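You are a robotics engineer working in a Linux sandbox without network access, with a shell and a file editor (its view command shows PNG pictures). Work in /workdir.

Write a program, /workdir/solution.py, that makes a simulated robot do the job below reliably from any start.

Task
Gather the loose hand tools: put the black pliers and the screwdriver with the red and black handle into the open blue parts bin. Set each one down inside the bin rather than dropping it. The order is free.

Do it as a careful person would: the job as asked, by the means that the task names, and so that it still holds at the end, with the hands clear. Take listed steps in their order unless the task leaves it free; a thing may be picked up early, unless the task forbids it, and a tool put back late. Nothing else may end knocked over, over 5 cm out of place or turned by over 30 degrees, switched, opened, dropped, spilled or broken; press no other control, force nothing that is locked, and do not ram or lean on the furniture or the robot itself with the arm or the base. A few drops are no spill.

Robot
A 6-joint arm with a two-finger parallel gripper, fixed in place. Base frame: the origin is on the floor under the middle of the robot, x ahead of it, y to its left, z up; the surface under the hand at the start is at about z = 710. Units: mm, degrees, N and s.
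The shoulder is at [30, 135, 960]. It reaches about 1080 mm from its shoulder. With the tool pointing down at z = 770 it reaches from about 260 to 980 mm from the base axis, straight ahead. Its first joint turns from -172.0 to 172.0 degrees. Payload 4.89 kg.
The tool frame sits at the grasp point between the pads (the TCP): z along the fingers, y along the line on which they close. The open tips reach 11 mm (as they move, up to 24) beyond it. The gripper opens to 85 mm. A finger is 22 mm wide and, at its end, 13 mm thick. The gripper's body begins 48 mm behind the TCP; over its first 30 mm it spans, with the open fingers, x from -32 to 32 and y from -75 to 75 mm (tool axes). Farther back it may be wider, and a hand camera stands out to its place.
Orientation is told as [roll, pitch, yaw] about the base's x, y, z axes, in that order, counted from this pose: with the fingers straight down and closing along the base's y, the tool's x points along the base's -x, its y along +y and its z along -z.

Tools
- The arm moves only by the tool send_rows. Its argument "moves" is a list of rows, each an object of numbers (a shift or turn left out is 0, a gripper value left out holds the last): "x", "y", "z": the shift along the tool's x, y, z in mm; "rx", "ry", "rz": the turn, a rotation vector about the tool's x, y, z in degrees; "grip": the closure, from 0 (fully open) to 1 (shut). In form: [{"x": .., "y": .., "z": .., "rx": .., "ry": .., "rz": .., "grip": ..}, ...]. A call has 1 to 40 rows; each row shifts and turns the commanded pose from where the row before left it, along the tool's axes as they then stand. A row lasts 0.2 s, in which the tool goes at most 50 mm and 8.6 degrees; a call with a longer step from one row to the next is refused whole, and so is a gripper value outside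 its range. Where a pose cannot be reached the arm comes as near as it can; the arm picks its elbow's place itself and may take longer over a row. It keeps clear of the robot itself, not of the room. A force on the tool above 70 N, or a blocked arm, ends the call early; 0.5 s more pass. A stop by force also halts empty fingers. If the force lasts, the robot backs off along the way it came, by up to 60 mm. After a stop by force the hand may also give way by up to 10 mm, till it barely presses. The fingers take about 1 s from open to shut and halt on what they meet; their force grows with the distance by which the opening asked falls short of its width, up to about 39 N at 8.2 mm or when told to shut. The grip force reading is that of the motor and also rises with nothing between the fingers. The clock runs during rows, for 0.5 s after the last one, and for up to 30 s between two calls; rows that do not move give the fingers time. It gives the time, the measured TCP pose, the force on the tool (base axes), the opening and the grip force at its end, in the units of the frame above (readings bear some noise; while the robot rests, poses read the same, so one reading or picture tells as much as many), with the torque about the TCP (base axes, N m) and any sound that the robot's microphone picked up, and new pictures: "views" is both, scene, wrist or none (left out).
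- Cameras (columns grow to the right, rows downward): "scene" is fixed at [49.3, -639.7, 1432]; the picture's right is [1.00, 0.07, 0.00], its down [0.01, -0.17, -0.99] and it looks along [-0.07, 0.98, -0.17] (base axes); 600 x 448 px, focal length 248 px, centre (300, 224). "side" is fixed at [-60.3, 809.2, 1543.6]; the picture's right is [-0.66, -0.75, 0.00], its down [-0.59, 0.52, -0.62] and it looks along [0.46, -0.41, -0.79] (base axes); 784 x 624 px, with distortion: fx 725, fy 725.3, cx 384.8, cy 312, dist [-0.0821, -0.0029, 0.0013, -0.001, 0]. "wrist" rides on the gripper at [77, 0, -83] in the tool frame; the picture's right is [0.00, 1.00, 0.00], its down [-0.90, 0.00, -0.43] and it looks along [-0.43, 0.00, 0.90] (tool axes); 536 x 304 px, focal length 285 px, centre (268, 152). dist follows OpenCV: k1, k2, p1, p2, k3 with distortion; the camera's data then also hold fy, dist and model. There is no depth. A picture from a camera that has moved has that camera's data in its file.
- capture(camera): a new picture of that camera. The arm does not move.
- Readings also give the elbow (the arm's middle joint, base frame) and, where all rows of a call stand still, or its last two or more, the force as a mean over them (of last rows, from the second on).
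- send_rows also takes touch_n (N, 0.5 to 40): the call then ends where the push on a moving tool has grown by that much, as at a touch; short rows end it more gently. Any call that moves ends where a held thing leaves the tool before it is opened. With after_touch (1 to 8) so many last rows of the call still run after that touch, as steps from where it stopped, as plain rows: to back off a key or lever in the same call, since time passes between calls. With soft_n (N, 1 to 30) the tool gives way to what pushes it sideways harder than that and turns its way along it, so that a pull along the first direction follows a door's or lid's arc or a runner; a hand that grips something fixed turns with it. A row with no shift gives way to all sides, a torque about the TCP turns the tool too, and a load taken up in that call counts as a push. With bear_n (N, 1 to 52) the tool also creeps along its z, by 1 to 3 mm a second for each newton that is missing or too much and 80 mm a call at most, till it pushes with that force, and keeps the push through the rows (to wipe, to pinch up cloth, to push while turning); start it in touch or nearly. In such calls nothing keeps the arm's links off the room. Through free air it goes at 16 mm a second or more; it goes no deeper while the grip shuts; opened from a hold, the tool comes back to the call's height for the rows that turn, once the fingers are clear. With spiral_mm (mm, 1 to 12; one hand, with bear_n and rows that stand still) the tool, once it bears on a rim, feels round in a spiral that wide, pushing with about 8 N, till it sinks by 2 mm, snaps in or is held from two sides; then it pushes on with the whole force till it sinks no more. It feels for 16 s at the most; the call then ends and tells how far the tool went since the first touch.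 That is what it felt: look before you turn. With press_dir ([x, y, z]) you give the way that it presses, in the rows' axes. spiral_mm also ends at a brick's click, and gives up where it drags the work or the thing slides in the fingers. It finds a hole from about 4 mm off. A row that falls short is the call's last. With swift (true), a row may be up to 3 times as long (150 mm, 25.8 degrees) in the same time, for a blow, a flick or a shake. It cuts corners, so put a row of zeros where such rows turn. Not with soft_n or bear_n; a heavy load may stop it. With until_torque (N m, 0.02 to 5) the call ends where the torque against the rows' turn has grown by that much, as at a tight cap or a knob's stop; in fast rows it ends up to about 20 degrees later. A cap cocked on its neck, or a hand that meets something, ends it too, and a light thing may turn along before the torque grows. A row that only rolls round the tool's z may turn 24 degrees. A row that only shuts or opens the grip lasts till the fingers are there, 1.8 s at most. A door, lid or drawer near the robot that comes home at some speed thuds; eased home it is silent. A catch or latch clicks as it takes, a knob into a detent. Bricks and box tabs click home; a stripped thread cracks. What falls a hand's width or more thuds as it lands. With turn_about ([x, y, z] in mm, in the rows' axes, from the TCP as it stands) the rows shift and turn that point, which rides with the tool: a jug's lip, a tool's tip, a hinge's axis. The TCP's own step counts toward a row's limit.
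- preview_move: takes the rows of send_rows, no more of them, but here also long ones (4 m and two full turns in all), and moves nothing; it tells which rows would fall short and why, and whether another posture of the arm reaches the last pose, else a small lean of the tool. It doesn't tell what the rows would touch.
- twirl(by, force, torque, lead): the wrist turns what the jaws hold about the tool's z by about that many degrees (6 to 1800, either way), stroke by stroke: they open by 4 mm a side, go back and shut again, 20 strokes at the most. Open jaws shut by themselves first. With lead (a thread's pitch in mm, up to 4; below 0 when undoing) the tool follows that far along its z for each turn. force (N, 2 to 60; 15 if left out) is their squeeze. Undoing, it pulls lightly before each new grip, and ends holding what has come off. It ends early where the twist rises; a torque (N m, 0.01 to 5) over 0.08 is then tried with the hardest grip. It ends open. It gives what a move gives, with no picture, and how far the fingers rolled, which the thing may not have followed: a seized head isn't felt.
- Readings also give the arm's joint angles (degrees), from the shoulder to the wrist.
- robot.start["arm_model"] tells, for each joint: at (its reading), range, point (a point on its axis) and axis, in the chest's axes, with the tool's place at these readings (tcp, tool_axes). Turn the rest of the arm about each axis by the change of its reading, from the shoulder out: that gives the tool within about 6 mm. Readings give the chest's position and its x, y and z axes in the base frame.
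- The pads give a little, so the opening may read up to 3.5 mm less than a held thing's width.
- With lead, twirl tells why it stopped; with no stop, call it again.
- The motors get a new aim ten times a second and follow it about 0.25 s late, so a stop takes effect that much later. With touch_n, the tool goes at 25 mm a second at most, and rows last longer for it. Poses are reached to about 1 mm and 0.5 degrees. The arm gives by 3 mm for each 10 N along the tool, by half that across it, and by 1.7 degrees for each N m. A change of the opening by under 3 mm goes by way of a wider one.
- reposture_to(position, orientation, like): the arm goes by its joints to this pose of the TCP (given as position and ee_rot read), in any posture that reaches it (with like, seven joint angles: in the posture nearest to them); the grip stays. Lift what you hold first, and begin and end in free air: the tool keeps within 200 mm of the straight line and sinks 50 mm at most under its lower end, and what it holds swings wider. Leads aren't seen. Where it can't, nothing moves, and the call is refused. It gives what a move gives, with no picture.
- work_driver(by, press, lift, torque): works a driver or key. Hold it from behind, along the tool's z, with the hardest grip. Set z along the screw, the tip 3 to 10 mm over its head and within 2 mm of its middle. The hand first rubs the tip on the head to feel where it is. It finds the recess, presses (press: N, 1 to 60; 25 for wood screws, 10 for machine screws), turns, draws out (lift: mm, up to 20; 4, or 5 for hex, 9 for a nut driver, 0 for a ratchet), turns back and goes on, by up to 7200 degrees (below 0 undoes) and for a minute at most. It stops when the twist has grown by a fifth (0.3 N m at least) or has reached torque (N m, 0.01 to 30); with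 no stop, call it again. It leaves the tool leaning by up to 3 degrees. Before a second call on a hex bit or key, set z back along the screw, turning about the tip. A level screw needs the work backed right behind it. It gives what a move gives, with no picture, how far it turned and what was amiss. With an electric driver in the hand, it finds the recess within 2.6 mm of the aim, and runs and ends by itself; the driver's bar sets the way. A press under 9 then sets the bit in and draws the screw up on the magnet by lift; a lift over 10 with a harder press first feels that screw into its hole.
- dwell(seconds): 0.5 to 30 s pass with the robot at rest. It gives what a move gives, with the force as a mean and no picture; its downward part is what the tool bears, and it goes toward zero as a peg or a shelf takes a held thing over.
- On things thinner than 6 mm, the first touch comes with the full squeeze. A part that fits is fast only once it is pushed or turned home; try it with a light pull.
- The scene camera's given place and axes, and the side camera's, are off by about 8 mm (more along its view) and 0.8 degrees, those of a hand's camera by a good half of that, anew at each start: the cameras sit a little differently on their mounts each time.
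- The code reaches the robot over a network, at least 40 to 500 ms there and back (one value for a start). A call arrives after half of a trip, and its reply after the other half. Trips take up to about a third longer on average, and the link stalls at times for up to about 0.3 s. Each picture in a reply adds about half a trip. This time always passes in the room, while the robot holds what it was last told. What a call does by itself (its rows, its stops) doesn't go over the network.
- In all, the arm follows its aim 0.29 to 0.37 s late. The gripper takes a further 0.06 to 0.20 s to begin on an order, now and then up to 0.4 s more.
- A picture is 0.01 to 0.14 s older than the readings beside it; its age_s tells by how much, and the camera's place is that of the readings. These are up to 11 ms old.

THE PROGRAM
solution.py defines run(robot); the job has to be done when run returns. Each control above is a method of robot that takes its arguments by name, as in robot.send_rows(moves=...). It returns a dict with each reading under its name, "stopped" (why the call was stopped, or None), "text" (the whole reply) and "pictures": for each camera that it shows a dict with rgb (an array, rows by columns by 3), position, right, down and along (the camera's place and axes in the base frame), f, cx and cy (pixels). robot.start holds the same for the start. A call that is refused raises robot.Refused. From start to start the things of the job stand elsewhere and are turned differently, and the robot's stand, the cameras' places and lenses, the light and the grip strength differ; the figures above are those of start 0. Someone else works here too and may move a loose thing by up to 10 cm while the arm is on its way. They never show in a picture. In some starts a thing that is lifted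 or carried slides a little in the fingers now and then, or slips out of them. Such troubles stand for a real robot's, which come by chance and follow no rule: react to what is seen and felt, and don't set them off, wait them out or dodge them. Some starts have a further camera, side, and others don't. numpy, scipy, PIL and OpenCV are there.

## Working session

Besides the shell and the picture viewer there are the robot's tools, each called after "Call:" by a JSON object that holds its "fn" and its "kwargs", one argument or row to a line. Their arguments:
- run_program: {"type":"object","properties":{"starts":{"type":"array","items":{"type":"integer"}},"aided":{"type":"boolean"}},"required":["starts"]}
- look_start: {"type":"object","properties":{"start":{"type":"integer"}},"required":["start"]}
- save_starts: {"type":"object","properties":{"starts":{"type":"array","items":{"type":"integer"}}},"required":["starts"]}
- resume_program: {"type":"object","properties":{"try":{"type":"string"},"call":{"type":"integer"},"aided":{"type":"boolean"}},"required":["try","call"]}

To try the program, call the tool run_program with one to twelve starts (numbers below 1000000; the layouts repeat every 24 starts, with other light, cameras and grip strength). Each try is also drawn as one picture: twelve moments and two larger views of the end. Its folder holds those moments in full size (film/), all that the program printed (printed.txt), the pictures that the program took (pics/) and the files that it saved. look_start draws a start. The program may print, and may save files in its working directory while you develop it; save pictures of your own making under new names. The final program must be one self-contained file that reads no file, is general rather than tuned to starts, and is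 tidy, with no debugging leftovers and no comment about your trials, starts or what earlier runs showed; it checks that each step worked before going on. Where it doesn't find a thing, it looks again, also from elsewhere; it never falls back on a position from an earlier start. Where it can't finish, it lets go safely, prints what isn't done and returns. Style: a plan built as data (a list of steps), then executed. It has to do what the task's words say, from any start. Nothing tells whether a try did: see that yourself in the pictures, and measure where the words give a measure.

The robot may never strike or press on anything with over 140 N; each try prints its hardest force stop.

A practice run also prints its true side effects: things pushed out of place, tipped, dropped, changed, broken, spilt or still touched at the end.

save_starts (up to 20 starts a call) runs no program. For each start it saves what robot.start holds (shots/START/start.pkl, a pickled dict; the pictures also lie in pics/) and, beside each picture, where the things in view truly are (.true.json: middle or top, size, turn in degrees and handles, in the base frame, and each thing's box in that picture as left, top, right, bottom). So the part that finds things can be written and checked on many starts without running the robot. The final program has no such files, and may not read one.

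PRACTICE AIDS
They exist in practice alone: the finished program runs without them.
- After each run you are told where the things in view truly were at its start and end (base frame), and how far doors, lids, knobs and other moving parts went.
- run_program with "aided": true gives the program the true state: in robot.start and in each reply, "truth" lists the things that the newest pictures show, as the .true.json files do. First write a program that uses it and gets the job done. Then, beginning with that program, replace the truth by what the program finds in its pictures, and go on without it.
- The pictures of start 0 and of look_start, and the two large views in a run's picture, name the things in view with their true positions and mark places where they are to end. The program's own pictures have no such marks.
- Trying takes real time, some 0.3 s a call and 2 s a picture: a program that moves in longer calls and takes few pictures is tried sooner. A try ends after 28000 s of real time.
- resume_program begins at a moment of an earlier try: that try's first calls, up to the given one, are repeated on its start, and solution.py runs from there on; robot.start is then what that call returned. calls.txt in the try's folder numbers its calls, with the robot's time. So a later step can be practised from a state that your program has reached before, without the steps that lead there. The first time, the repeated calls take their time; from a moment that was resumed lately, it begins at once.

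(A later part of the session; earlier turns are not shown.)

```bash
cd /workdir && cat src/b_vision.py
```

```text
# ------------------------------------------------------------------ vision

BLUE = 0.18  # blueness from which a pixel counts as part of the bin
EDGE_BLEED = 0.3  # pixels by which a bright ground eats into a dark thing
CELL = 3.0  # size of a cell in the plan view in which tools are sought
TEMPLATE = 40  # half the size of a tool's template, in cells


class View:
    """One wrist picture, with the colour measures that the finders use."""

    def __init__(self, picture, mount, hand, gap):
        red, green, blue = cv2.split(cv2.GaussianBlur(picture["rgb"].astype(np.float32), (0, 0), 0.8) + 4)
        self.blueness = (blue - red) / (blue + red)
        self.redness = (red - green) / (red + green) - np.maximum(green - blue, 0) / (green + blue)
        self.brightness = green
        self.dark_tools = blue * green / red  # black and red are darker than table and bin in this one
        self.focal = picture["f"]
        self.centre = np.array([picture["cx"], picture["cy"]]) - 0.5
        self.reported = Frame(np.array(picture["position"], float),
                              np.column_stack([picture[axis] for axis in ("right", "down", "along")]))
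        self.camera = self.reported * mount
        self.hand = hand
        self.open = np.ones(red.shape, np.uint8)  # where the hand does not hide the scene
        finger = [(x, gap / 2 + y, z) for x in (-14, 14) for y, z in
                  ((-2, tip_reach(gap) + 2), (15, tip_reach(gap) + 2), (-2, -45), (34, -38))]
        for side in (1, -1):
            self.hide(hand.out(np.array(finger) * (1, side, 1)))

    def project(self, points, camera=None):
        seen = (camera or self.camera).into(points)
        pixels = self.centre + self.focal * seen[..., :2] / np.maximum(seen[..., 2:], 1)
        return np.clip(pixels, -5000, 5000)

    def point_at(self, pixel, z):
        ray = self.camera.axes @ np.append((np.asarray(pixel) - self.centre) / self.focal, 1)
        return self.camera.origin + ray * (z - self.camera.origin[2]) / min(ray[2], -0.3)

    def hide(self, points):
        cv2.fillConvexPoly(self.open, cv2.convexHull(self.project(points).astype(np.int32)), 0)

    def hide_tool(self, pose):
        for centre, radius in zip(*pose.balls()):
            self.hide(centre + (radius + 4) * unit(np.array(list(itertools.product((-1, 0.01, 1), repeat=3)))))

    def sample(self, image, pixels):
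        return map_coordinates(image, [pixels[..., 1], pixels[..., 0]], order=1, output=np.float32)

    def shows(self, pixels):
        return self.sample(self.open, pixels) > 0.99

    def find_edges(self, pixels, normals, reach, tint):
        """Seeks a step within reach pixels along each normal: to a brighter colour, or to a bluer one
        (tint 1) or a less blue one (tint -1). Gives the steps' pixels and whether each is a clear one.
        """
        offsets = np.linspace(-1, 1, 41) * np.maximum(reach, 3)[:, None]
        probes = pixels[:, None] + offsets[..., None] * normals[:, None]
        profiles = [self.sample(self.brightness, probes), 100 * tint * self.sample(self.blueness, probes)]
        rise = np.maximum(gaussian_filter1d(profiles, 1.5, order=1, mode="nearest"), 0).sum(axis=0)
        rise[cv2.erode(self.shows(probes).astype(np.uint8), np.ones((1, 9), np.uint8)) == 0] = 0
        rows, best = np.arange(len(pixels)), np.clip(rise.argmax(axis=1), 1, 39)
        before, peak, after = (rise[rows, best + k] for k in (-1, 0, 1))
        fraction = np.clip((after - before) / np.maximum(4 * peak - 2 * before - 2 * after, 1e-6), -1, 1)
        edges = probes[rows, best] + fraction[:, None] * (probes[:, 1] - probes[:, 0])
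        inner, outer = edges - 2.5 * normals, edges + 2.5 * normals
        brighter = self.sample(self.brightness, outer) > 1.3 * self.sample(self.brightness, inner)
        tinted = tint * (self.sample(self.blueness, outer) - self.sample(self.blueness, inner)) > 0.1
        return edges + EDGE_BLEED * brighter[:, None] * normals, (brighter | tinted) & self.shows(inner) & self.shows(outer)


def fit_outline(outline, sight, spread, reaches):
    """Adjusts parameters, from zero, until an outline lies on the edges in the pictures.

    outline(x) gives the outline's pixels. sight(x, reach) gives their normals,
    the edges found near them, which of those are clear, which points are in
    view, and the pixels per mm. spread tells how far each parameter is
    expected to go. Gives the parameters and the share of the outline in view
    that lies on an edge.
    """
    x = np.zeros(len(spread))
    for reach in reaches:
        normals, edges, clear, shown, scale = sight(x, reach)
        used = clear & shown
        tolerance = np.maximum(0.15 * reach * scale, 0.4)[used]

        def misfit(trial):
            error = ((outline(trial) - edges) * normals).sum(axis=1)[used] / tolerance
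            return np.concatenate([np.sign(error) * np.sqrt(np.log1p(error ** 2)), trial / spread])

        x = least_squares(misfit, x, x_scale=spread, max_nfev=12).x
    error = np.abs(((outline(x) - edges) * normals).sum(axis=1))
    return x, (used & (error < np.maximum(1.2 * scale, 1.2))).sum() / max(shown.sum(), 20)


def bin_overlap(views, slack=1):
    """A function that tells how well a bin at some frame covers the views' blue, from 0 to 1.

    So many cells of 4 by 4 pixels as slack tells count as covered in any case.
    """
    masks = []
    for view in views:
        blueness, shown = view.blueness[2::4, 2::4], view.open[2::4, 2::4] > 0
        sheen = (np.percentile(np.minimum(blueness, BLUE), 30) + BLUE) / 2  # the least blueness of a glossy wall
        masks.append((view, shown, blueness > BLUE, binary_fill_holes((blueness > sheen) | ~shown)))

    def overlap(frame):
        both = either = slack
        for view, shown, blue, bluish in masks:
            drawn = np.zeros(blue.shape, np.uint8)
            for wall in (view.project(frame.out(BIN_WALLS)) - 2) / 4:
                cv2.fillConvexPoly(drawn, np.round(wall * 8).astype(np.int32), 1, shift=3)
            both += np.count_nonzero(drawn & bluish & shown)
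            either += np.count_nonzero((drawn | blue) & shown)
        return both / either

    return overlap


def spot_bin(views, table):
    """The bin's rough frame, from the largest blue patch in the first view, or None."""
    view = views[0]
    blue = ((view.blueness > BLUE) & (view.open > 0)).astype(np.uint8)
    count, _, stats, middles = cv2.connectedComponentsWithStats(blue)
    if count < 2:
        return None
    largest = 1 + stats[1:, cv2.CC_STAT_AREA].argmax()
    middle = view.point_at(middles[largest], table + RIM[2] / 2)
    if stats[largest, cv2.CC_STAT_AREA] * (view.camera.into(middle)[2] / view.focal) ** 2 < 90 ** 2:
        return None
    overlap, results = bin_overlap(views), []
    for yaw in range(0, 360, 45):
        frame, stride = Frame(middle, attitude(yaw)).at_height(table), 32
        score = overlap(frame)
        while stride >= 2:
            trials = [frame.nudged(sign * stride * way) for sign in (1, -1)
                      for way in np.diag([1, 1, 0, 0, 0, 0.5])[[0, 1, 5]]]
            scores = [overlap(trial) for trial in trials]
            if max(scores) > score:
                score, frame = max(scores), trials[int(np.argmax(scores))]
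            else:
                stride /= 2
        results.append((score, frame))
    score, frame = max(results, key=lambda result: result[0])
    return frame if score > 0.55 else None


def fit_bin(views, guess, mount, calibrate=False):
    """Fits the rim. Gives the bin's frame, the camera's mounting error and the rim's support.

    Only with calibrate may the mounting error and the table's height change.
    """
    spread = np.array([10, 10, 4] + [15, 3, 3, 3, 0.4, 0.4, 0.4] * calibrate, float)

    def unpack(x):
        x = np.append(x, np.zeros(10 - len(x)))
        return guess.nudged([x[0], x[1], x[3], 0, 0, x[2]]), mount.nudged(x[4:])

    def outline(x, shift=0):
        frame, error = unpack(x)
        return np.concatenate([view.project(frame.out(RIM_POINTS + shift), view.reported * error) for view in views])

    def sight(x, reach):
        frame, pixels = unpack(x)[0], outline(x)
        along = outline(x, RIM_TANGENTS) - pixels
        scale = np.linalg.norm(along, axis=1) + 1e-9
        normals = along[:, ::-1] * (1, -1) / scale[:, None]
        found = []
        for view, part in zip(views, np.split(np.arange(len(pixels)), len(views))):
            edges, clear = view.find_edges(pixels[part], normals[part], reach * scale[part], -1)
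            clear &= view.sample(view.blueness, edges - 2.5 * normals[part]) > BLUE
            from_inside = ((RIM_POINTS - frame.into(view.camera.origin)) * RIM_NORMALS).sum(axis=1) > 5
            found.append((edges, clear, from_inside & view.shows(pixels[part])))
        return (normals, *map(np.concatenate, zip(*found)), scale)

    x, support = fit_outline(outline, sight, spread, (16, 8, 4, 2.5))
    return (*unpack(x), support)


def plan_view(view, z, bin_frame):
    """The picture as seen from straight above on the level z: what stands out, what is red, and cell (0, 0).

    On the table a tool stands out by being dark, in the bin by not being blue.
    """
    rows, columns = view.open.shape
    corners = np.array([view.point_at((x, y), z) for x in (0, columns) for y in (0, rows)])
    low = np.maximum(corners.min(axis=0), view.camera.origin - 750)
    high = np.minimum(corners.max(axis=0), view.camera.origin + 750)
    x, y = np.meshgrid(np.arange(low[0], high[0], CELL), np.arange(low[1], high[1], CELL))
    cells = np.stack([x, y, np.full_like(x, z)], axis=-1)
    pixels = view.project(cells)
    shown = view.shows(pixels)
    light, blueness = view.sample(view.dark_tools, pixels), view.sample(view.blueness, pixels)
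    around = cv2.morphologyEx(light, cv2.MORPH_CLOSE, cv2.getStructuringElement(cv2.MORPH_ELLIPSE, (15, 15)))
    salience = (around - light) / (0.6 * around + 10)
    inside = over_bin(bin_frame.into(cells)) & shown
    if inside.any():
        salience[inside] = 1.7 - 2 * blueness[inside] / max(np.percentile(blueness[inside], 60), BLUE)
    redness = (view.sample(view.redness, pixels) - 0.06) / 0.15
    return np.clip(salience, 0, 1) * shown, np.clip(redness, 0, 1) * shown, np.array([low[0], low[1], z])


def draw_discs(centres, radii, half_size=(TEMPLATE, TEMPLATE)):
    """A plan of discs, in cells, with the origin in its middle."""
    image = np.zeros((2 * half_size[1] + 1, 2 * half_size[0] + 1), np.uint8)
    for (x, y), radius in zip((centres[:, :2] / CELL + half_size) * 8, radii / CELL * 8):
        cv2.circle(image, (round(x), round(y)), round(radius), 1, -1, shift=3)
    return image.astype(np.float32)


@functools.cache
def tool_templates(tool):
    """For each turn and spread of a tool: its pose, and the kernels that match the layers of a plan view."""
    def contrast(part, rest):
        return (part / part.sum() - rest / rest.sum())[::-1, ::-1]

    templates = []
    for spread, yaw in itertools.product(tool.spreads, range(0, 360, 5)):
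        pose = ToolPose(tool, Frame(np.zeros(3), attitude(yaw)), spread)
        (centres, radii), red = pose.balls(), tool.is_red
        ring = draw_discs(centres, radii + 9) - draw_discs(centres, radii + 2.5)
        kernels = [contrast(draw_discs(centres, np.maximum(radii - 2, 2.5)), ring)]
        if red.any():
            painted = draw_discs(centres[red], radii[red] * 0.55)
            kernels.append(contrast(painted, np.maximum(draw_discs(centres[~red], radii[~red] * 0.4) - painted, ring)))
        templates.append((pose, kernels))
    return templates


def spot_tool(view, tool, bin_frame):
    """The likeliest few poses of a tool that lies on the table or in the bin, with scores from 0 to 1."""
    *layers, corner = plan_view(view, bin_frame.origin[2] + tool.axis_height, bin_frame)
    size = [fft.next_fast_len(length + 2 * TEMPLATE, real=True) for length in layers[0].shape]
    spectra = [fft.rfft2(layer, size) for layer in layers]
    matches = []
    for pose, kernels in tool_templates(tool):
        answers = [fft.irfft2(spectrum * fft.rfft2(kernel, size), size) for spectrum, kernel in zip(spectra, kernels)]
        _, peak, _, (column, row) = cv2.minMaxLoc(np.prod(np.maximum(answers, 0), axis=0))
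        place = corner + CELL * np.array([column - TEMPLATE, row - TEMPLATE, 0])
        place += FLOOR[2] * UP * over_bin(bin_frame.into(place))
        matches.append((pose.through(IDENTITY.shifted(place)), peak ** (1 / len(kernels))))
    distinct = []
    for pose, score in sorted(matches, key=lambda match: -match[1]):
        if not any(pose.frame.is_near(other.frame, 60, 60) for other, _ in distinct):
            distinct.append((pose, score))
    return distinct[:3]


def fit_tool(view, guess, spread, about=np.zeros(3), reaches=(7, 4, 2.5, 2)):
    """Fits a tool's outline. Gives its pose and the outline's support.

    spread holds the expected errors of the shift, of the turn about the given
    point of the tool, and of the hinge.
    """
    tool, eye = guess.tool, view.camera.origin
    pivoted = guess.frame * IDENTITY.shifted(about)

    def unpack(x):
        return ToolPose(tool, pivoted.nudged(x) * IDENTITY.shifted(-about), guess.spread + x[6])

    def sight(x, reach):
        pose = unpack(x)
        points, outward = pose.outline(eye)
        pixels = view.project(points)
        normals = view.project(points + outward) - pixels
        scale = np.linalg.norm(normals, axis=1) + 1e-9
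        normals /= scale[:, None]
        centres, radii = pose.balls()
        passing = np.linalg.norm(np.cross(unit(points - eye)[:, None], centres - eye), axis=2)
        shown = (passing > radii - 0.7).all(axis=1) & view.shows(pixels) & ~tool.is_shiny
        return (normals, *view.find_edges(pixels, normals, reach * scale, 1), shown, scale)

    x, support = fit_outline(lambda x: view.project(unpack(x).outline(eye)[0]), sight, np.array(spread, float), reaches)
    return unpack(x), support
```

```bash
cd /workdir && cat src/c_planning.py
```

```text
# ---------------------------------------------------------------- planning

SAFE_HEIGHT = 300  # of the TCP over the table, on the way between places
CARRY_HEIGHT = 178  # of the TCP over the table, at which a held tool clears the rim
RELEASE = 7  # by how much the fingers open to let go
WALL_MARGIN = np.array([6.0, 4.5])  # wanted room to the bin's end and side walls
SIGHT_TILT = 17  # of the line from the camera to what it looks at, against the fingers


def drawn_in(hand):
    """The hand pose, pulled toward the robot as far as the arm's length asks."""
    inward = -heading(azimuth_of(hand.origin))
    for pull in range(0, 300, 5):
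        if posture(hand.shifted(pull * inward))[1] <= ARM_STRETCH[1]:
            return hand.shifted(pull * inward)
    return hand


def vantage(target, distance, twists, lowest, tilt=0):
    """A hand pose that shows the target from above, or None if the arm reaches none.

    The hand is turned against the arm by one of the twists. The line of sight
    is tilted as asked, and beyond that only as far as the arm's length needs.
    """
    azimuth = azimuth_of(target)
    for swing, twist in itertools.product(range(0, 50, 5), twists):
        sight = turn(-swing * heading(azimuth + 90)) @ attitude(azimuth + twist, -tilt)
        axes, back = sight @ attitude(0, SIGHT_TILT) @ FINGERS_DOWN, sight @ UP
        hand = Frame(target + distance * back - axes @ CAMERA_IN_HAND, axes)
        hand = hand.shifted(back * max(lowest - hand.origin[2], 0) / back[2])
        if can_reach(hand):
            return hand
    return None


def way_between(start, goal, stride):
    """Poses from start to goal, on an arc round the robot, that keep the last joint in its range."""
    def coordinates(hand):
        offset, fingers = hand.origin - SHOULDER, hand.axes[:, 2]
        lean = np.degrees(np.cross(-UP, fingers) / np.sinc(math.acos(min(-fingers[2], 1)) / np.pi))
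        yaw = direction_of(-turn(-lean) @ hand.axes[:, 0])
        return np.array([math.hypot(*offset[:2]), direction_of(offset), offset[2], yaw, *lean[:2]])

    first = coordinates(start)
    change = coordinates(goal) - first
    bearing_change, _, roll_change = np.subtract(posture(goal), posture(start))
    change[3] = bearing_change - roll_change + wrap(change[3] - bearing_change + roll_change)
    length = math.hypot(change[0], (first[0] + max(change[0], 0)) * math.radians(change[1]), change[2])
    count = max(math.ceil(length / stride), math.ceil((abs(change[3]) + math.hypot(*change[4:])) / 8), 1)
    return [Frame(SHOULDER + radius * heading(azimuth) + z * UP, turn([*lean, 0]) @ attitude(yaw) @ FINGERS_DOWN)
            for radius, azimuth, z, yaw, *lean in np.linspace(first, first + change, count + 1)[1:]]


def hand_on(tool, grip, pitch=0, roll=0):
    """The hand's pose in the frame of a lying tool, with the shut fingertips just above the table."""
    axes = attitude(grip.skew, pitch, roll) @ FINGERS_DOWN
    lowest = (fingertips(grip.width) @ axes.T)[:, 2].min()
    depth = (tool.tip_clearance - tool.axis_height - lowest) / axes[2, 2]
    return Frame(np.append(grip.point, 0) + depth * axes[:, 2], axes)


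def clutter_under(view, hand, gap):
    """The share of the ground under and just round the open fingers that looks unlike the ground near by."""
    pads = np.array([(x, side * (gap / 2 + y), 0) for x in range(-16, 17, 4) for y in range(1, 20, 3)
                     for side in (1, -1)])
    surround = np.array([(x, y, 0) for x in range(-60, 61, 8) for y in range(-60, 61, 8)])
    level = Frame(hand.out(tip_reach(gap) * UP), attitude(hand.yaw))
    under, around = (view.project(level.out(points)) for points in (pads, surround))
    darker = view.sample(view.brightness, under) < 0.5 * np.median(view.sample(view.brightness, around))
    tinted = np.abs(view.sample(view.blueness, under) - np.median(view.sample(view.blueness, around))) > 0.13
    return np.mean((darker | tinted) & view.shows(under))


@dataclass(frozen=True, eq=False)
class Grasp:
    """A way to take a lying tool."""

    grip: Grip
    hand: Frame  # in the tool's frame
    held: ToolPose  # in tool axes, once the fingers have shut and turned the tool into line
    cost: float


def grasps(pose, penalties):
    """All ways to set the fingers round a lying tool, the plainest first."""
    tool, found = pose.tool, []
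    for listed, pitch, roll in itertools.product(tool.grips, range(-30, 31, 5), range(-20, 21, 5)):
        straddles = listed.point[1] == 0
        pad_rise = (listed.width + FINGER_THICKNESS - tool.axis_height) * math.sin(math.radians(abs(roll)))
        if tool.tip_clearance + pad_rise > tool.axis_height - 2 or (pose.spread > 3 and not straddles):
            continue
        hand = hand_on(tool, listed, pitch, roll)
        held = ToolPose(tool, hand.inverse())
        about_grip = IDENTITY.shifted(np.append(listed.point, 0))
        for twist in (0, 12, -12, 24, -24) if straddles else (0,):
            wider = straddles * 0.8 * max(pose.spread, 0) + 0.6 * abs(twist)
            grip = replace(listed, opening=min(listed.opening + wider, FULL_GAP))
            cost = grip.cost + penalties[grip.point] + 0.15 * abs(pitch) + 0.4 * abs(roll) + 0.5 * abs(twist)
            twisted = about_grip.nudged([0, 0, 0, 0, 0, twist]) * about_grip.inverse() * hand
            found.append(Grasp(grip, twisted, held, cost))
    return sorted(found, key=lambda grasp: grasp.cost)


def best_grasp(pose, view, bin_frame, penalties):
    """The best way to take a lying tool from which it can be set down in the bin, or None."""
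    @functools.cache
    def leads_into_bin(held, gap):
        return any(placements(held, gap, bin_frame))

    view.hide_tool(pose)
    best = None
    for grasp in grasps(pose, penalties):
        if best is not None and grasp.cost >= best.cost:
            break
        hand, opening = pose.frame * grasp.hand, grasp.grip.opening
        clearance = clearance_from_bin(bin_frame.into(hand.out(hand_hull(opening))))
        if clearance > 1.5 and can_reach(hand) and can_reach(hand.at_height(bin_frame.origin[2] + CARRY_HEIGHT)):
            cost = grasp.cost + 40 * clutter_under(view, hand, opening) + 30 / clearance
            if (best is None or cost < best.cost) and leads_into_bin(grasp.held, grasp.grip.width):
                best = replace(grasp, cost=cost)
    return best


@dataclass(frozen=True, eq=False)
class Placement:
    """A way to set a held tool down: the hand at first touch and the tool, in the bin's frame."""

    hand: Frame
    pose: ToolPose
    gap: float
    cost: float


def floor_taken(pose, hand=None, gap=0):
    """The cells of the bin's floor that a tool covers, and the fingers if given."""
    centres, radii = pose.balls()
    if hand is not None:
        tips = [(x, side * (gap + RELEASE + FINGER_THICKNESS) / 2, tip_reach(gap)) for x in (-6, 6) for side in (1, -1)]
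        centres, radii = np.concatenate([centres, hand.out(np.array(tips))]), np.append(radii, [7] * 4)
    return draw_discs(centres, radii + 1, (38, 24)).ravel()


def placements(held, gap, bin_frame):
    """The ways to set down a tool that is held as given, in tool axes."""
    hull = hand_hull(gap + RELEASE)
    entry_level = bin_frame.origin[2] + CARRY_HEIGHT
    for end, skew, pitch, roll in itertools.product((0, 180), range(-20, 21, 5), range(-14, 15, 7), range(-15, 16, 5)):
        pose = replace(held, frame=Frame(np.zeros(3), attitude(end + skew, pitch, roll)))
        hand, body = pose.frame * held.frame.inverse(), pose.hull()
        height = FLOOR[2] - min(body[:, 2].min(), hand.out(fingertips(gap))[:, 2].min())
        outline = np.concatenate([body + (0, 4, 0), body - (0, 4, 0), hand.out(hull)])
        least, most = room_inside(outline + height * UP)
        margin = np.minimum((most - least) / 2, WALL_MARGIN)
        if margin.min() < 1:
            continue
        fall = max(height - FLOOR[2] - held.tool.axis_height, 0)
        cost = fall + 0.1 * (abs(pitch) + abs(roll)) + 3 * (WALL_MARGIN - margin).sum()
        spots = (np.unique(np.linspace(low, high, 3).round()) for low, high in zip(least + margin, most - margin))
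        for x, y in itertools.product(*spots):
            shift = IDENTITY.shifted(np.array([x, y, height]))
            goal = bin_frame * shift * hand
            if can_reach(goal) and can_reach(goal.at_height(entry_level)):
                yield Placement(shift * hand, pose.through(shift), gap, cost)


def best_placement(options, hand, stowed, later):
    """The option that keeps clear of the stowed tools and leaves room for one of the later placements, or None."""
    def with_fingers(choices):
        return np.array([floor_taken(choice.pose, choice.hand, choice.gap) for choice in choices])

    options, later = (heapq.nsmallest(1200, choices, key=lambda choice: choice.cost) for choices in (options, later))
    if not options:
        return None
    crowding = CELL ** 2 / 40
    costs = np.array([option.cost + 0.01 * np.linalg.norm(hand.step_to(option.hand)[3:]) for option in options])
    for pose in stowed:
        costs += crowding * with_fingers(options) @ floor_taken(pose)
    if later:
        shared = np.array([floor_taken(option.pose) for option in options]) @ with_fingers(later).T
        costs += (crowding * shared + [option.cost for option in later]).min(axis=1)
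    return options[int(costs.argmin())]
```

```bash
cd /workdir && cat src/d_job.py
```

```text
# ------------------------------------------------------------------ motion

class Arm:
    """Moves the hand to poses in the base frame and keeps the newest readings."""

    STILL = [{"x": 0.0}] * 2  # rows in which the arm catches up with its aim

    def __init__(self, robot):
        self.robot = robot
        self.read(robot.start)
        self.aim = self.hand

    def read(self, reading):
        roll, pitch, yaw = reading["ee_rot"]
        self.hand = Frame(np.array(reading["position"], float), attitude(yaw, pitch, roll) @ FINGERS_DOWN)
        self.gap = reading["finger_gap"]
        self.picture = (reading.get("pictures") or {}).get("wrist")

    def send(self, rows, aim, **options):
        """Runs rows that lead to aim. Tells whether a touch that was asked for ended them."""
        try:
            reading = self.robot.send_rows(moves=rows, **options)
        except self.robot.Refused as refusal:
            raise Setback(f"a move was refused ({refusal})") from refusal
        self.read(reading)
        stop = reading["stopped"]
        touched = bool(stop) and "as much as was asked" in stop
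        error = self.hand.origin - aim.origin
        if (stop and not touched) or not self.hand.is_near(aim.shifted(touched * error[2] * UP), 5, 2):
            self.aim = self.hand
        else:
            self.aim = aim.shifted(error * (0.4, 0.4, 1 if touched else 0.4))
        if stop and "held thing left" in stop:
            raise Slip("it slipped out of the fingers")
        if stop and not touched:
            raise Setback(f"the move was stopped ({stop})")
        return touched

    def move(self, *goals, stride=40, gap=None, touch=None, look=False):
        """Goes through the goals. With touch (N) it ends where it meets something, and tells so."""
        poses = [self.aim]
        for goal in goals:
            poses += way_between(poses[-1], goal, stride)
        rows = [dict(zip(("x", "y", "z", "rx", "ry", "rz"), before.step_to(after).tolist()))
                for before, after in zip(poses, poses[1:])] + self.STILL
        if gap is not None:
            rows[0] = {**rows[0], "grip": 1 - gap / FULL_GAP}
        for first in range(0, len(rows), 40):
            options = {"touch_n": touch} if touch else {}
            if look and first + 40 >= len(rows):
                options["views"] = "wrist"
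            if self.send(rows[first:first + 40], poses[min(first + 40, len(poses) - 1)], **options):
                return True
        if not look and not self.hand.is_near(poses[-1], 15, 5):
            raise Setback("the hand did not get where it was sent")
        return False

    def feel_down(self, goal, beyond, force=3):
        """Goes down to the goal, slowly at the end and so far beyond it. Tells whether it touched."""
        return (self.move(goal.shifted(8 * UP), stride=5, touch=force)
                or self.move(goal.shifted(-beyond * UP), stride=1.5, touch=force))

    def set_gap(self, gap):
        self.send([{"grip": 1 - min(gap / FULL_GAP, 1)}], self.aim)


# --------------------------------------------------------------------- job

TOOLS = (PLIERS, SCREWDRIVER)
NOMINAL_TABLE = 710
ANY_TWIST = (0, 70, -70, 130, -150)
SEARCH_PLACES = [SHOULDER + radius * heading(azimuth) for radius in (420, 660, 900) for azimuth in (-45, 0, 45, 90)]
CALIBRATION_VIEWS = [  # distance, twists, tilt
    (280, (-150,), 17), (420, (-130,), -12), (270, (-70,), -14), (330, (0,), 12), (400, (70,), 0), (270, (140,), 17)]
LOCATING_VIEWS = [(300, (0, -70, -150), 0), (300, (70, 130), 0)]
FROM_AFAR = (4, 4, 0.2, 0.1, 0.1, 4, 4)  # expected errors of a lying tool's pose, for fit_tool
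FROM_CLOSE_BY = (4, 4, 1.5, 0.3, 0.7, 4, 4)
IN_THE_HAND = (4, 1.5, 2, 1, 2, 2, 2)


class Job:
    """The steps of the job, and what is known about the things so far."""

    def __init__(self, robot):
        self.arm = Arm(robot)
        self.mount = IDENTITY  # the wrist camera's true pose in its reported one
        self.calibrated = False
        self.table = NOMINAL_TABLE
        self.bin = None
        self.hints = {}  # where each tool was last known to be
        self.in_bin = {}  # the tools seen lying in the bin, in its frame
        self.fallen = set()  # the tools that have slipped out and not been set down since
        self.penalties = collections.defaultdict(float)  # for grip points that have failed
        self.sighting = None  # the tool to be taken next, and the view that showed it
        self.grasp = None
        self.held = None  # the tool in the hand, in tool axes
        self.taken_from = None

    def is_stowed(self, tool):
        return tool in self.in_bin and tool not in self.fallen

    # -- moving and looking

    def rise(self, height):
        """Goes straight up, clear of the bin, and on to this height over the table."""
        hand = self.arm.aim
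        levels = sorted({self.table + min(height, CARRY_HEIGHT), self.table + height})
        goals = [drawn_in(hand.at_height(level)) for level in levels if level > hand.origin[2] + 3]
        if goals:
            self.arm.move(*goals, stride=25)

    def travel(self, goal, **options):
        """Goes to a pose by way of the safe height."""
        self.rise(SAFE_HEIGHT)
        above = drawn_in(goal.at_height(max(goal.origin[2], self.table + SAFE_HEIGHT)))
        self.arm.move(above, goal, **options)

    def carry(self, goal, **options):
        """Goes to a pose so high that the held tool stays above the bin's rim on the way."""
        start = self.arm.aim
        lowest = min(self.held.through(hand).hull()[:, 2].min() for hand in (start, *way_between(start, goal, 30)))
        sag = self.table + RIM[2] + 15 - lowest
        detour = [drawn_in(hand.shifted((sag + 5) * UP)) for hand in (start, goal) if sag > 0]
        self.arm.move(*detour, goal, stride=30, **options)

    def view(self):
        """What the wrist camera shows now."""
        if self.arm.picture is None:
            self.arm.move(look=True)
        return View(self.arm.picture, self.mount, self.arm.hand, self.arm.gap)

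    def look_at(self, place, level, distance, twists=ANY_TWIST, tilt=0):
        """A view of a place so high over the table, or None if it is out of reach."""
        target = np.append(place[:2], self.table + level)
        goal = vantage(target, distance, twists, self.table + SAFE_HEIGHT, tilt)
        if goal is None:
            return None
        self.travel(goal, gap=None if self.held else FULL_GAP, look=True)
        view = self.view()
        if self.held:
            view.hide_tool(self.held.through(view.hand))
        return view

    def search(self, hint):
        """Views of the table: round the hint first, if there is one, then farther and farther off."""
        middle = self.arm.hand.origin if hint is None else hint
        wide = sorted(SEARCH_PLACES, key=lambda place: np.linalg.norm((place - middle)[:2]))
        looks = [] if hint is None else [(hint, 400, ANY_TWIST), (hint, 520, ANY_TWIST[::-1])]
        for place, distance, twists in looks + [(place, 560, twists) for twists in ((0,), (80,)) for place in wide]:
            view = self.look_at(place, 0, distance, twists)
            if view is not None:
                yield view

    # -- the bin

    def find_bin(self):
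        """Finds and measures the bin. The first time, its rim also calibrates the camera."""
        for view in self.search(None if self.bin is None else self.bin.origin):
            rough = spot_bin([view], self.table)
            if rough is None:
                continue
            views = [self.look_at(rough.origin, RIM[2], *way)
                     for way in (LOCATING_VIEWS if self.calibrated else CALIBRATION_VIEWS)]
            views = [view for view in views if view is not None]
            rough = spot_bin(views, self.table) if len(views) > 1 else None
            if rough is None:
                continue
            frame, mount, support = fit_bin(views, rough, self.mount, calibrate=not self.calibrated)
            if support > 0.75:
                self.bin, self.mount, self.table, self.calibrated = frame, mount, frame.origin[2], True
                return
            raise Setback("the views of the bin do not agree")
        raise Setback("the bin is not to be seen")

    def follow_bin(self, view):
        """Measures the bin anew if the view shows enough of its rim. Tells whether it is still about where it was."""
        frame, _, support = fit_bin([view], self.bin, self.mount)
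        overlap = bin_overlap([view], slack=150)
        if support > (0.8 if frame.is_near(self.bin, 4, 2) else 0.55) and overlap(frame) > 0.8:
            self.bin = frame
        return overlap(self.bin) > 0.85

    # -- the tools

    def identify(self, view, tool, least_merit):
        """The tool's pose in a view, or None."""
        if view.shows(view.project(self.bin.origin[None])).all() and not self.follow_bin(view):
            self.find_bin()
        best, found = least_merit, None
        for rough, score in spot_tool(view, tool, self.bin):
            if score > least_merit - 0.1:
                pose, support = fit_tool(view, rough, FROM_AFAR)
                if (score + support) / 2 > best:
                    best, found = (score + support) / 2, pose
        return found

    def find_tool(self, tool):
        """Finds a tool, on the table or in the bin, and measures it from straight above."""
        self.in_bin.pop(tool, None)
        for view in self.search(self.hints.get(tool)):
            pose = self.identify(view, tool, 0.44)
            if pose is None:
                continue
            place = self.bin.origin if over_bin(self.bin.into(pose.frame.origin)) else pose.frame.origin
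            if np.linalg.norm(view.camera.into(place) - (0, -60, 400)) > 50:
                view = self.look_at(place, 0, 400)
            pose = view and self.identify(view, tool, 0.56)
            if pose is not None:
                self.sighting, self.hints[tool] = (pose, view), place
                if lies_in_bin(pose.through(self.bin.inverse())):
                    self.in_bin[tool] = pose.through(self.bin.inverse())
                return
        raise Setback("it is not to be seen")

    def look_again(self, pose, tolerance):
        """Measures a lying tool from close above, and checks that it has stayed put."""
        again, support = fit_tool(self.view(), pose, FROM_CLOSE_BY)
        if support < 0.5 or np.linalg.norm(pose.frame.step_to(again.frame)[[0, 1, 5]]) > tolerance:
            raise Setback("it is no longer where it was seen")
        return again

    def blame(self, reason):
        """Gives up this attempt, and makes its grip point a worse choice for the next."""
        self.penalties[self.grasp.grip.point] += 3
        raise Setback(reason)

    def reach_for(self, tool):
        """Sets the open fingers round the tool, at a height that they find by feeling for the ground."""
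        pose, view = self.sighting
        self.grasp = grasp = best_grasp(pose, view, self.bin, self.penalties)
        if grasp is None:
            raise Setback("the hand has no way to take it")
        hover = (2 * tool.axis_height + 15) * UP
        tips_over_ground = grasp.hand.out(fingertips(grasp.grip.opening))[:, 2].min() + tool.axis_height

        goal = pose.frame * grasp.hand
        self.travel(goal.at_height(self.table + CARRY_HEIGHT), gap=grasp.grip.opening)
        if self.arm.move(goal.shifted(hover), stride=5, touch=3, look=True):
            self.blame("something is in the hand's way")
        pose = self.look_again(pose, 12)

        goal = Frame(pose.frame.out(grasp.hand.origin), attitude(pose.frame.yaw) @ grasp.hand.axes)
        self.arm.move(goal.shifted(hover), stride=5)
        if self.arm.feel_down(goal.shifted(-tips_over_ground * UP), 6):
            height = self.arm.hand.origin[2] + max(tips_over_ground, 1)
            if height > goal.origin[2] + tool.axis_height / 2 + 3:
                self.blame("the fingers did not come down beside it")
            goal = goal.at_height(height)
        self.arm.move(goal, stride=3, look=True)
        self.look_again(pose, 6)

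    def pick_up(self, tool):
        """Closes the fingers on the tool and lifts it clear of the bin."""
        grip = self.grasp.grip
        self.arm.set_gap(0)
        if abs(self.arm.gap - grip.width) > 7:
            self.arm.set_gap(grip.opening)
            self.blame("the fingers did not close on it")
        self.held, hand = self.grasp.held, self.arm.aim
        self.in_bin.pop(tool, None)
        outline = hand.out(np.concatenate([self.held.hull(), hand_hull(grip.width)]))
        self.taken_from = hand.shifted(self.bin.axes @ shift_off_walls(self.bin.into(outline)))
        self.arm.move(self.taken_from.shifted(12 * UP), self.taken_from.at_height(self.table + CARRY_HEIGHT),
                      stride=15, look=True)
        self.measure_held(self.view())

    def is_holding(self):
        return self.held is not None and self.arm.gap > self.grasp.grip.width / 2

    def measure_held(self, view):
        """Finds how the tool now lies in the fingers; it may have slid, or swung about the pinch."""
        if not self.is_holding():
            raise Slip("it slipped out of the fingers")
        pinch, fits = np.append(self.grasp.grip.point, 0), []
        for pitch in (0, 12, -12, 25, -25, 40, -40):
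            swung = self.grasp.held.frame * Frame(pinch, attitude(0, pitch)) * IDENTITY.shifted(-pinch)
            pose, support = fit_tool(view, replace(self.held, frame=view.hand * swung), IN_THE_HAND, pinch)
            fits.append((support - 0.003 * abs(pitch), pose))
            if support > 0.75:
                break
        merit, pose = max(fits, key=lambda fit: fit[0])
        if merit < 0.35:
            self.blame("it does not lie in the fingers as it should")
        self.held = pose.through(view.hand.inverse())

    def choose_placement(self):
        later = [placements(ToolPose(other, hand_on(other, other.grips[0]).inverse()), other.grips[0].width, self.bin)
                 for other in TOOLS[TOOLS.index(self.held.tool) + 1:] if other not in self.in_bin]
        choice = best_placement(placements(self.held, self.arm.gap, self.bin), self.bin.inverse() * self.arm.hand,
                                self.in_bin.values(), itertools.chain(*later))
        if choice is None:
            self.blame("it does not fit into the bin as it is held")
        return choice

    def line_up(self):
        """Carries the tool over the bin, looks at both, and gives the hand's pose at the floor."""
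        checked = False
        for _ in range(6):
            goal = self.bin * self.choose_placement().hand
            entry = goal.at_height(self.table + CARRY_HEIGHT)
            if checked and self.arm.hand.is_near(entry, 30, 30):
                self.arm.move(entry, stride=10)
                return goal
            self.carry(entry, look=True)
            view = self.view()
            self.measure_held(view)
            view.hide_tool(self.held.through(view.hand))
            checked = self.follow_bin(view)
            if not checked:
                self.find_bin()
        raise Setback("the hand could not be lined up with the bin")

    def rests_in_bin(self):
        """Whether the held tool is down between the bin's walls, with blue floor round it."""
        view = self.view()
        self.measure_held(view)
        pose = self.held.through(view.hand)
        view.hide_tool(pose)
        beside = view.project(pose.frame.out(np.array(list(itertools.product(range(-80, 81, 5), range(-40, 41, 5), [0])))))
        blue = view.sample(view.blueness, beside[view.shows(beside)]) > BLUE
        return lies_in_bin(pose.through(self.bin.inverse())) and blue.sum() > 0.4 * len(blue)

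    def set_down(self, tool):
        """Lowers the held tool into the bin until it rests there, and lets go."""
        for _ in range(4):
            goal = self.line_up()
            touched = self.arm.feel_down(goal, 25)
            if touched and self.arm.hand.origin[2] < goal.origin[2] + 17 and self.rests_in_bin():
                self.hints[tool] = self.bin.origin
                self.fallen.discard(tool)
                self.let_go()
                return
            self.find_bin()
        raise Setback("it did not come to rest on the bin's floor")

    def let_go(self):
        self.arm.set_gap(self.arm.gap + RELEASE)
        self.held = None
        self.rise(SAFE_HEIGHT)

    def put_back(self):
        """Lays the held tool down where it was taken or, if something is in the way there, farther from the bin."""
        away = heading(direction_of(self.taken_from.origin - self.bin.origin))
        for distance in (0, 30, 60):
            place = self.taken_from.shifted(distance * away)
            self.carry(place.at_height(self.table + CARRY_HEIGHT))
            self.arm.feel_down(place, 10, force=8)
            if self.arm.hand.origin[2] < place.origin[2] + 20:
                self.hints[self.held.tool] = place.origin
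                self.let_go()
                return
            self.rise(CARRY_HEIGHT)

    def recover(self):
        """Frees the hand after a setback and takes it up, clear of the things."""
        for _ in range(3):
            if self.held and not self.is_holding():
                self.fallen.add(self.held.tool)
                self.penalties[self.grasp.grip.point] += 0.5
                self.hints[self.held.tool], self.held = self.arm.hand.origin, None
            try:
                self.rise(CARRY_HEIGHT)
                if self.held is None:
                    return
                self.put_back()
            except Setback as setback:
                print(f"While freeing the hand: {setback}.")


# -------------------------------------------------------------------- plan

PATIENCE = 16  # the weight of the setbacks after which a stage is given up


@dataclass(frozen=True)
class Stage:
    """Steps that are run in order, and begun again after a setback, until the goal holds."""

    goal: str
    holds: object
    steps: list


def build_plan(job):
    def stow(tool, goal):
        steps = [job.find_tool, job.reach_for, job.pick_up, job.set_down, job.find_tool]
        return Stage(goal, lambda: job.is_stowed(tool), [functools.partial(step, tool) for step in steps])

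    return [
        Stage("find the bin", lambda: job.bin is not None, [job.find_bin]),
        stow(PLIERS, "put the pair of pliers into the bin"),
        stow(SCREWDRIVER, "put the screwdriver into the bin"),
        stow(PLIERS, "see that the pair of pliers is still in the bin"),
    ]


def carry_out(stage, job):
    patience = PATIENCE
    while patience > 0:
        try:
            for step in stage.steps:
                step()
                if stage.holds():
                    return True
            raise Setback("it is not where it was put")
        except Setback as setback:
            print(f"Trying to {stage.goal}: {setback}.")
            patience -= setback.weight
            job.recover()
    return False


def run(robot):
    job = Job(robot)
    for stage in build_plan(job):
        if (not carry_out(stage, job) and job.bin is None) or job.held:
            break
    for tool in TOOLS:
        if job.is_stowed(tool):
            print(f"Done: {tool.name} set down in the bin.")
        elif tool in job.in_bin:
            print(f"Not done: {tool.name} fell into the bin and could not be taken up again to be set down.")
        else:
            print(f"Not done: {tool.name} not in the bin.")
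```

```bash
cd /workdir && ls runs | tail -12 && cat ev.py tr.py src/z_dev.py && python ev.py runs/011_start37 runs/011_start46 2>&1 | cut -c1-220 | head -120
```

```text
010_start2
010_start4
010_start6
010_start9
011_start37
011_start38
011_start39
011_start41
011_start43
011_start44
011_start46
011_start47
from dv import *
# all pick/place calls with truth in the hand frame
for d in sys.argv[1:]:
    L,m=load_run('runs/'+d); print('==',d)
    for k,(tag,r) in enumerate(L):
        if not tag.startswith(('reach_for','pick_up','set_down','recover')): continue
        if not (r.get('pictures') or r['stopped'] or 'set_gap' in tag): continue
        h=hand_of(r); s=''
        for t in r.get('truth',[]):
            if t['name'] in('black pliers','cross screwdriver'):
                q=FINGERS_DOWN@h.into(np.array(t['centre']))
                if np.linalg.norm(q)<220: s+=f" {t['name'][6:9]} in hand {np.round(q).astype(int).tolist()} z{t['centre'][2]:.0f} t{t['tilt']}"
        st=r['stopped'] or ''; st='TOUCH' if 'asked' in st else ('LEFT'+st[14:18] if 'left the' in st else st[:40])
        fits=[x[1] for x in r.get('dbg',[]) if x[0]=='fit_tool']
        best=max(fits,key=lambda x:float(x.split('sup ')[1][:4])) if fits else ''
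        print(k,tag[-22:],'z',round(r['position'][2]),np.round(r['ee_rot'][:2]).astype(int).tolist(),'gap',r['finger_gap'],round(r['finger_force']),st,s,'|',best[best.find('sup'):].replace(', ',','))
import sys,re
# tr.py run first last : compact trace
d=sys.argv[1]; a=int(sys.argv[2]) if len(sys.argv)>2 else 0; b=int(sys.argv[3]) if len(sys.argv)>3 else 999
from dv import *
L,_=load_run('runs/'+d); on=a==0
for l in open(f'runs/{d}/trace.txt'):
    l=l.rstrip(); m=re.match(r'(\d+) ',l)
    if m:
        k=int(m[1]); on=a<=k<=b
        l=re.sub(r' F \[[^]]*\]','',l); l=re.sub(r'stopped in row (\d+): (the force on the tool ch.*)',r'TOUCH\1',l)
        t=L[k][1].get('truth')
        if t and 'PIC' in l: l+=' T:'+' '.join(f"{x['name'][6:9]}{[int(v) for v in x['centre']]}y{x['yaw']:.0f}t{x['tilt']}" for x in t if x['name'] in('black pliers','cross screwdriver'))
    if on:
        l=re.sub(r' \(\d+\.\ds\)| mount \[[^]]*\] \[[^]]*\]' if 'find_bin' not in l else '$^','',l).replace(', ',',').replace('.0,',',').replace('.0]',']').replace('np.float64','').replace('      ','  ').replace('search/','').replace('look_at/travel','look').replace('screwdriver','sd').replace('pliers','pl')
        print(l[:200])


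# ---- development logging (not part of the final program)
import pickle as _pk, time as _tm, traceback as _tb
_LOG=[]; _run=run; _TR=[]
def _note(*a):
    _TR.append(' '.join(str(x) for x in a))
def _f(fr): return f"{np.round(fr.origin,1).tolist()} {np.round(Rotation.from_matrix(fr.axes).as_euler('xyz',degrees=True),1).tolist()}"
class _Proxy:
    def __init__(s,r): s._r=r; s.start=r.start; s.Refused=r.Refused; _LOG.append(('start',dict(r.start))); s.c=Frame(np.array(r.start['position'],float),FINGERS_DOWN)
    def send_rows(s,**k):
        import sys
        names=[]; f=sys._getframe(1)
        while f and f.f_code.co_name!='carry_out':
            n=f.f_code.co_name
            if n not in('send','move','_w','<listcomp>','run'): names.append(n)
            f=f.f_back
        L=s._r.send_rows(**k); tag='/'.join(names[::-1]); L2=dict(L); _LOG.append((tag,L2))
        for w in k['moves']: s.c=s.c.nudged([w.get(q,0) for q in ('x','y','z','rx','ry','rz')])
        h=Frame(np.array(L['position'],float),attitude(*L['ee_rot'][::-1])@FINGERS_DOWN)
        if L['stopped']: s.c=Frame(np.array([*s.c.origin[:2],h.origin[2]]),s.c.axes) if 'as was asked' in L['stopped'] else h
        L2['err']=(h.origin-s.c.origin,s.c.step_to(h)[3:])
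        _note(len(_LOG)-1,tag,L['clock'],'err',np.round(L2['err'][0],1).tolist(),L['position'],L['ee_rot'],'F',L['contact_force'],'gap',L['finger_gap'],L['finger_force'],'j',L['joint angles'][-1],'PIC' if L.get('pictures') else '',(L['stopped'] or '')[:60], L.get('sound',''))
        return L
def _wrap(name,fmt):
    g=globals(); fn=g[name]
    def _w(*a,**k):
        t=_tm.process_time(); r=fn(*a,**k); _note('     ',name,fmt(r,a),f'({_tm.process_time()-t:.1f}s)'); _LOG[-1][1].setdefault('dbg',[]).append((name,fmt(r,a))); return r
    g[name]=_w
_wrap('spot_bin',lambda r,a:r and _f(r))
_wrap('fit_bin',lambda r,a:f"{_f(r[0])} mount {_f(r[1])} sup {r[2]:.2f} ov {bin_overlap(a[0])(r[0]):.2f}")
_wrap('spot_tool',lambda r,a:a[1].name+' '.join(f" {np.round(p.frame.origin[:2]).tolist()} {p.frame.yaw:.0f} sp {p.spread} sc {c:.2f};" for p,c in r))
_wrap('fit_tool',lambda r,a:f"{r[0].tool.name} {_f(r[0].frame)} sp {r[0].spread:.1f} sup {r[1]:.2f} inhand {_f(Frame(np.zeros(3),FINGERS_DOWN)*a[0].hand.inverse()*r[0].frame)}")
_wrap('best_grasp',lambda r,a:r and f"{r.grip.point} sk {r.grip.skew} op {r.grip.opening:.0f} {_f(r.hand*Frame(np.zeros(3),FINGERS_DOWN))} cost {r.cost:.1f}")
_wrap('best_placement',lambda r,a:r and f"tool {_f(r.pose.frame)} hand {_f(r.hand*Frame(np.zeros(3),FINGERS_DOWN))} cost {r.cost:.1f}")
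_Job=Job; _JOBS=[]
class Job(_Job):
    def __init__(s,r): super().__init__(r); _JOBS.append(s)
    def recover(s): _note('RECOVER',_tb.format_exc().strip().splitlines()[-1]); super().recover()
def run(robot):
    try: _run(_Proxy(robot))
    except Exception: print(_tb.format_exc()); _note(_tb.format_exc())
    finally:
        j=_JOBS[-1]; _LOG[0][1]['mount']=(j.mount.origin,j.mount.axes); _LOG[0][1]['table']=j.table
        _pk.dump(_LOG,open('log.pkl','wb')); open('trace.txt','w').write('\n'.join(_TR)+'\n')
Traceback (most recent call last):
  File "/workdir/ev.py", line 4, in <module>
    L,m=load_run('runs/'+d); print('==',d)
        ~~~~~~~~^^^^^^^^^^^
  File "/workdir/dv.py", line 35, in load_run
    L=pickle.load(open(d+'/log.pkl','rb')); m=L[0][1].get('mount'); return L,(Frame(*m) if m else IDENTITY)
                  ~~~~^^^^^^^^^^^^^^^^^^^
FileNotFoundError: [Errno 2] No such file or directory: 'runs/runs/011_start37/log.pkl'
```

```bash
cd /workdir && python ev.py 011_start37 011_start46 2>&1 | cut -c1-200 | head -90; cat runs/011_start46/printed.txt runs/011_start37/printed.txt
```

```text
== 011_start37
16 reach_for z 766 [0, 0] gap 20.6 0   pli in hand [14, -11, -49] z717 t0 | sup 0.90 inhand [14.6,-18.2,-48.8] [-0.2,-0.8,5.9]
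19 reach_for/feel_down z 734 [0, 0] gap 20.6 0 TOUCH  pli in hand [15, -8, -17] z717 t0 | 
20 reach_for z 735 [0, 0] gap 20.6 0   pli in hand [15, -8, -18] z717 t0 | sup 0.88 inhand [15.4,-15.6,-18.7] [-0.3,-1.0,6.1]
21 pick_up/set_gap z 735 [0, 0] gap 13.2 45   pli in hand [16, -9, -18] z717 t0 | 
22 pick_up z 818 [0, 0] gap 0.0 32 LEFT 8:   pli in hand [13, -6, -101] z717 t0 | 
27 reach_for z 766 [0, 0] gap 19.7 0   pli in hand [15, -8, -49] z717 t0 | sup 0.93 inhand [15.4,-15.2,-49.1] [-0.1,-0.8,5.9]
30 reach_for/feel_down z 734 [0, 0] gap 19.7 0 TOUCH  pli in hand [16, -9, -17] z717 t0 | 
31 reach_for z 735 [0, 0] gap 19.7 0   pli in hand [16, -9, -18] z717 t0 | sup 0.79 inhand [16.3,-16.3,-18.7] [-0.2,-1.1,6.0]
32 pick_up/set_gap z 736 [0, 0] gap 13.3 45   pli in hand [16, -9, -19] z717 t0 | 
33 pick_up z 888 [0, 0] gap 12.7 45   pli in hand [16, -9, -19] z869 t4 | sup 0.81 inhand [16.3,-16.1,-20.7] [1.1,0.4,4.9]
34 set_down/line_up/carry z 889 [-1, 0] gap 12.7 45   pli in hand [16, -9, -21] z868 t6 | sup 0.92 inhand [15.7,-15.6,-20.9] [1.3,1.2,4.7]
37 set_down/feel_down z 744 [-2, -1] gap 12.7 45 TOUCH  pli in hand [16, -10, -20] z724 t6 | 
38 down/rests_in_bin/view z 745 [-1, -2] gap 12.7 45   pli in hand [17, -9, -20] z725 t6 | sup 0.95 inhand [17.1,-15.7,-21.7] [1.4,2.2,4.6]
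39 et_down/let_go/set_gap z 745 [-1, -2] gap 20.1 0   pli in hand [16, -9, -24] z721 t0 | 
47 reach_for z 782 [0, 0] gap 48.4 0   scr in hand [-47, -1, -57] z725 t0 | sup 0.99 inhand [-46.9,0.1,-56.1] [-0.0,0.2,179.9]
50 reach_for/feel_down z 731 [0, 0] gap 48.4 0 TOUCH  scr in hand [-47, -1, -6] z725 t0 | 
51 reach_for z 736 [0, 0] gap 48.4 0   scr in hand [-47, -1, -11] z725 t0 | sup 1.00 inhand [-47.5,-0.5,-10.9] [-0.0,0.7,179.9]
52 pick_up/set_gap z 736 [0, 0] gap 33.2 45   scr in hand [-47, -1, -11] z725 t1 | 
53 pick_up z 887 [0, 0] gap 33.2 45   scr in hand [-47, -1, -11] z876 t1 | sup 0.89 inhand [-48.2,-0.4,-10.1] [0.0,0.5,-179.8]
54 set_down/line_up/carry z 888 [10, -6] gap 33.1 45   pli in hand [-35, -62, -156] z721 t0 scr in hand [-48, -1, -12] z871 t9 | sup 0.89 inhand [-49.5,-0.9,-7.6] [-0.0,-1.0,-179.7]
57 set_down/feel_down z 742 [10, -8] gap 33.1 45 TOUCH  pli in hand [-23, -45, -10] z721 t0 scr in hand [-48, 1, -6] z730 t5 | 
58 down/rests_in_bin/view z 742 [10, -8] gap 33.1 45   pli in hand [-23, -45, -11] z721 t0 scr in hand [-48, 1, -6] z730 t5 | sup 0.85 inhand [-49.2,0.9,-5.3] [0.0,-3.7,178.5]
59 et_down/let_go/set_gap z 742 [10, -8] gap 40.3 0   pli in hand [-24, -44, -11] z721 t0 scr in hand [-47, 2, -7] z729 t0 | 
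== 011_start46
15 reach_for z 766 [0, 0] gap 20.7 0   pli in hand [14, -10, -49] z717 t0 scr in hand [-194, 91, -41] z725 t0 | sup 0.93 inhand [14.9,-16.6,-48.7] [-0.1,-1.1,6.1]
18 reach_for/feel_down z 734 [0, 0] gap 20.7 0 TOUCH  pli in hand [15, -9, -17] z717 t0 scr in hand [-193, 92, -9] z725 t0 | 
19 reach_for z 735 [0, 0] gap 20.7 0   pli in hand [15, -9, -18] z717 t0 scr in hand [-193, 92, -10] z725 t0 | sup 0.86 inhand [15.9,-15.5,-18.1] [-0.2,-1.4,6.2]
20 pick_up/set_gap z 735 [0, 0] gap 13.2 30   pli in hand [15, -9, -18] z717 t0 scr in hand [-194, 92, -11] z725 t0 | 
21 pick_up z 846 [0, 0] gap 0.1 22 LEFT 10:  pli in hand [23, 6, -129] z717 t0 | 
26 reach_for z 763 [0, 0] gap 20.9 0   pli in hand [17, 25, -46] z717 t0 | sup 0.96 inhand [15.3,17.4,-45.8] [0.2,-0.4,-6.5]
29 reach_for/feel_down z 734 [0, 0] gap 20.9 1 TOUCH  pli in hand [17, 24, -17] z717 t0 | 
30 reach_for z 735 [0, 0] gap 20.9 0   pli in hand [17, 23, -18] z717 t0 | sup 0.91 inhand [16.2,16.2,-18.1] [0.3,-0.5,-6.0]
31 pick_up/set_gap z 735 [0, 0] gap 13.2 30   pli in hand [17, 24, -18] z717 t0 | 
32 pick_up z 888 [0, 0] gap 12.6 31   pli in hand [17, 24, -20] z868 t4 | sup 0.93 inhand [16.2,16.4,-19.2] [-0.6,0.2,-5.8]
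33 set_down/line_up/carry z 887 [1, 0] gap 12.6 31   pli in hand [18, 24, -19] z868 t3 | sup 0.95 inhand [15.9,16.9,-19.6] [-1.4,-0.9,-6.0]
36 set_down/feel_down z 741 [1, 1] gap 12.6 31 TOUCH  pli in hand [18, 25, -20] z721 t3 | 
37 down/rests_in_bin/view z 741 [1, 1] gap 12.6 31   pli in hand [18, 25, -20] z721 t3 | sup 0.94 inhand [16.9,17.3,-20.5] [-1.4,0.2,-6.1]
38 et_down/let_go/set_gap z 741 [1, 1] gap 20.1 0   pli in hand [18, 24, -20] z721 t0 | 
46 reach_for z 782 [0, 0] gap 47.9 0   scr in hand [47, 0, -57] z725 t0 | sup 0.93 inhand [47.0,-0.3,-58.5] [-0.1,0.9,-0.2]
49 reach_for/feel_down z 731 [0, 0] gap 47.9 0 TOUCH  scr in hand [48, -1, -6] z725 t0 | 
50 reach_for z 737 [0, 0] gap 47.9 0   scr in hand [48, -1, -12] z725 t0 | sup 0.93 inhand [47.6,-0.9,-12.3] [-0.1,1.0,-0.2]
51 pick_up/set_gap z 737 [0, 0] gap 33.7 31   scr in hand [48, -1, -12] z725 t0 | 
52 pick_up z 888 [0, 0] gap 33.7 31   scr in hand [48, 0, -12] z876 t0 | sup 0.96 inhand [47.4,-0.8,-13.1] [-0.0,1.7,-1.0]
53 set_down/line_up/carry z 890 [-15, 5] gap 32.8 31   pli in hand [59, 90, -146] z721 t0 scr in hand [47, -1, -12] z875 t12 | sup 0.92 inhand [46.9,-1.0,-12.4] [-0.0,1.4,-1.1]
56 set_down/feel_down z 743 [-15, 6] gap 32.8 31 TOUCH  pli in hand [45, 52, -5] z721 t0 scr in hand [48, -2, -8] z731 t9 | 
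57 down/rests_in_bin/view z 743 [-15, 6] gap 32.8 31   pli in hand [45, 52, -5] z721 t0 scr in hand [48, -2, -9] z731 t9 | sup 0.94 inhand [48.0,-1.2,-11.5] [0.0,-0.0,-1.8]
58 et_down/let_go/set_gap z 744 [-15, 6] gap 39.1 0   pli in hand [47, 54, -4] z721 t0 scr in hand [46, -5, -12] z729 t0 | 
Trying to put the pair of pliers into the bin: it slipped out of the fingers.
Done: pliers set down in the bin.
Done: screwdriver set down in the bin.
Trying to put the pair of pliers into the bin: it slipped out of the fingers.
Done: pliers set down in the bin.
Done: screwdriver set down in the bin.
```

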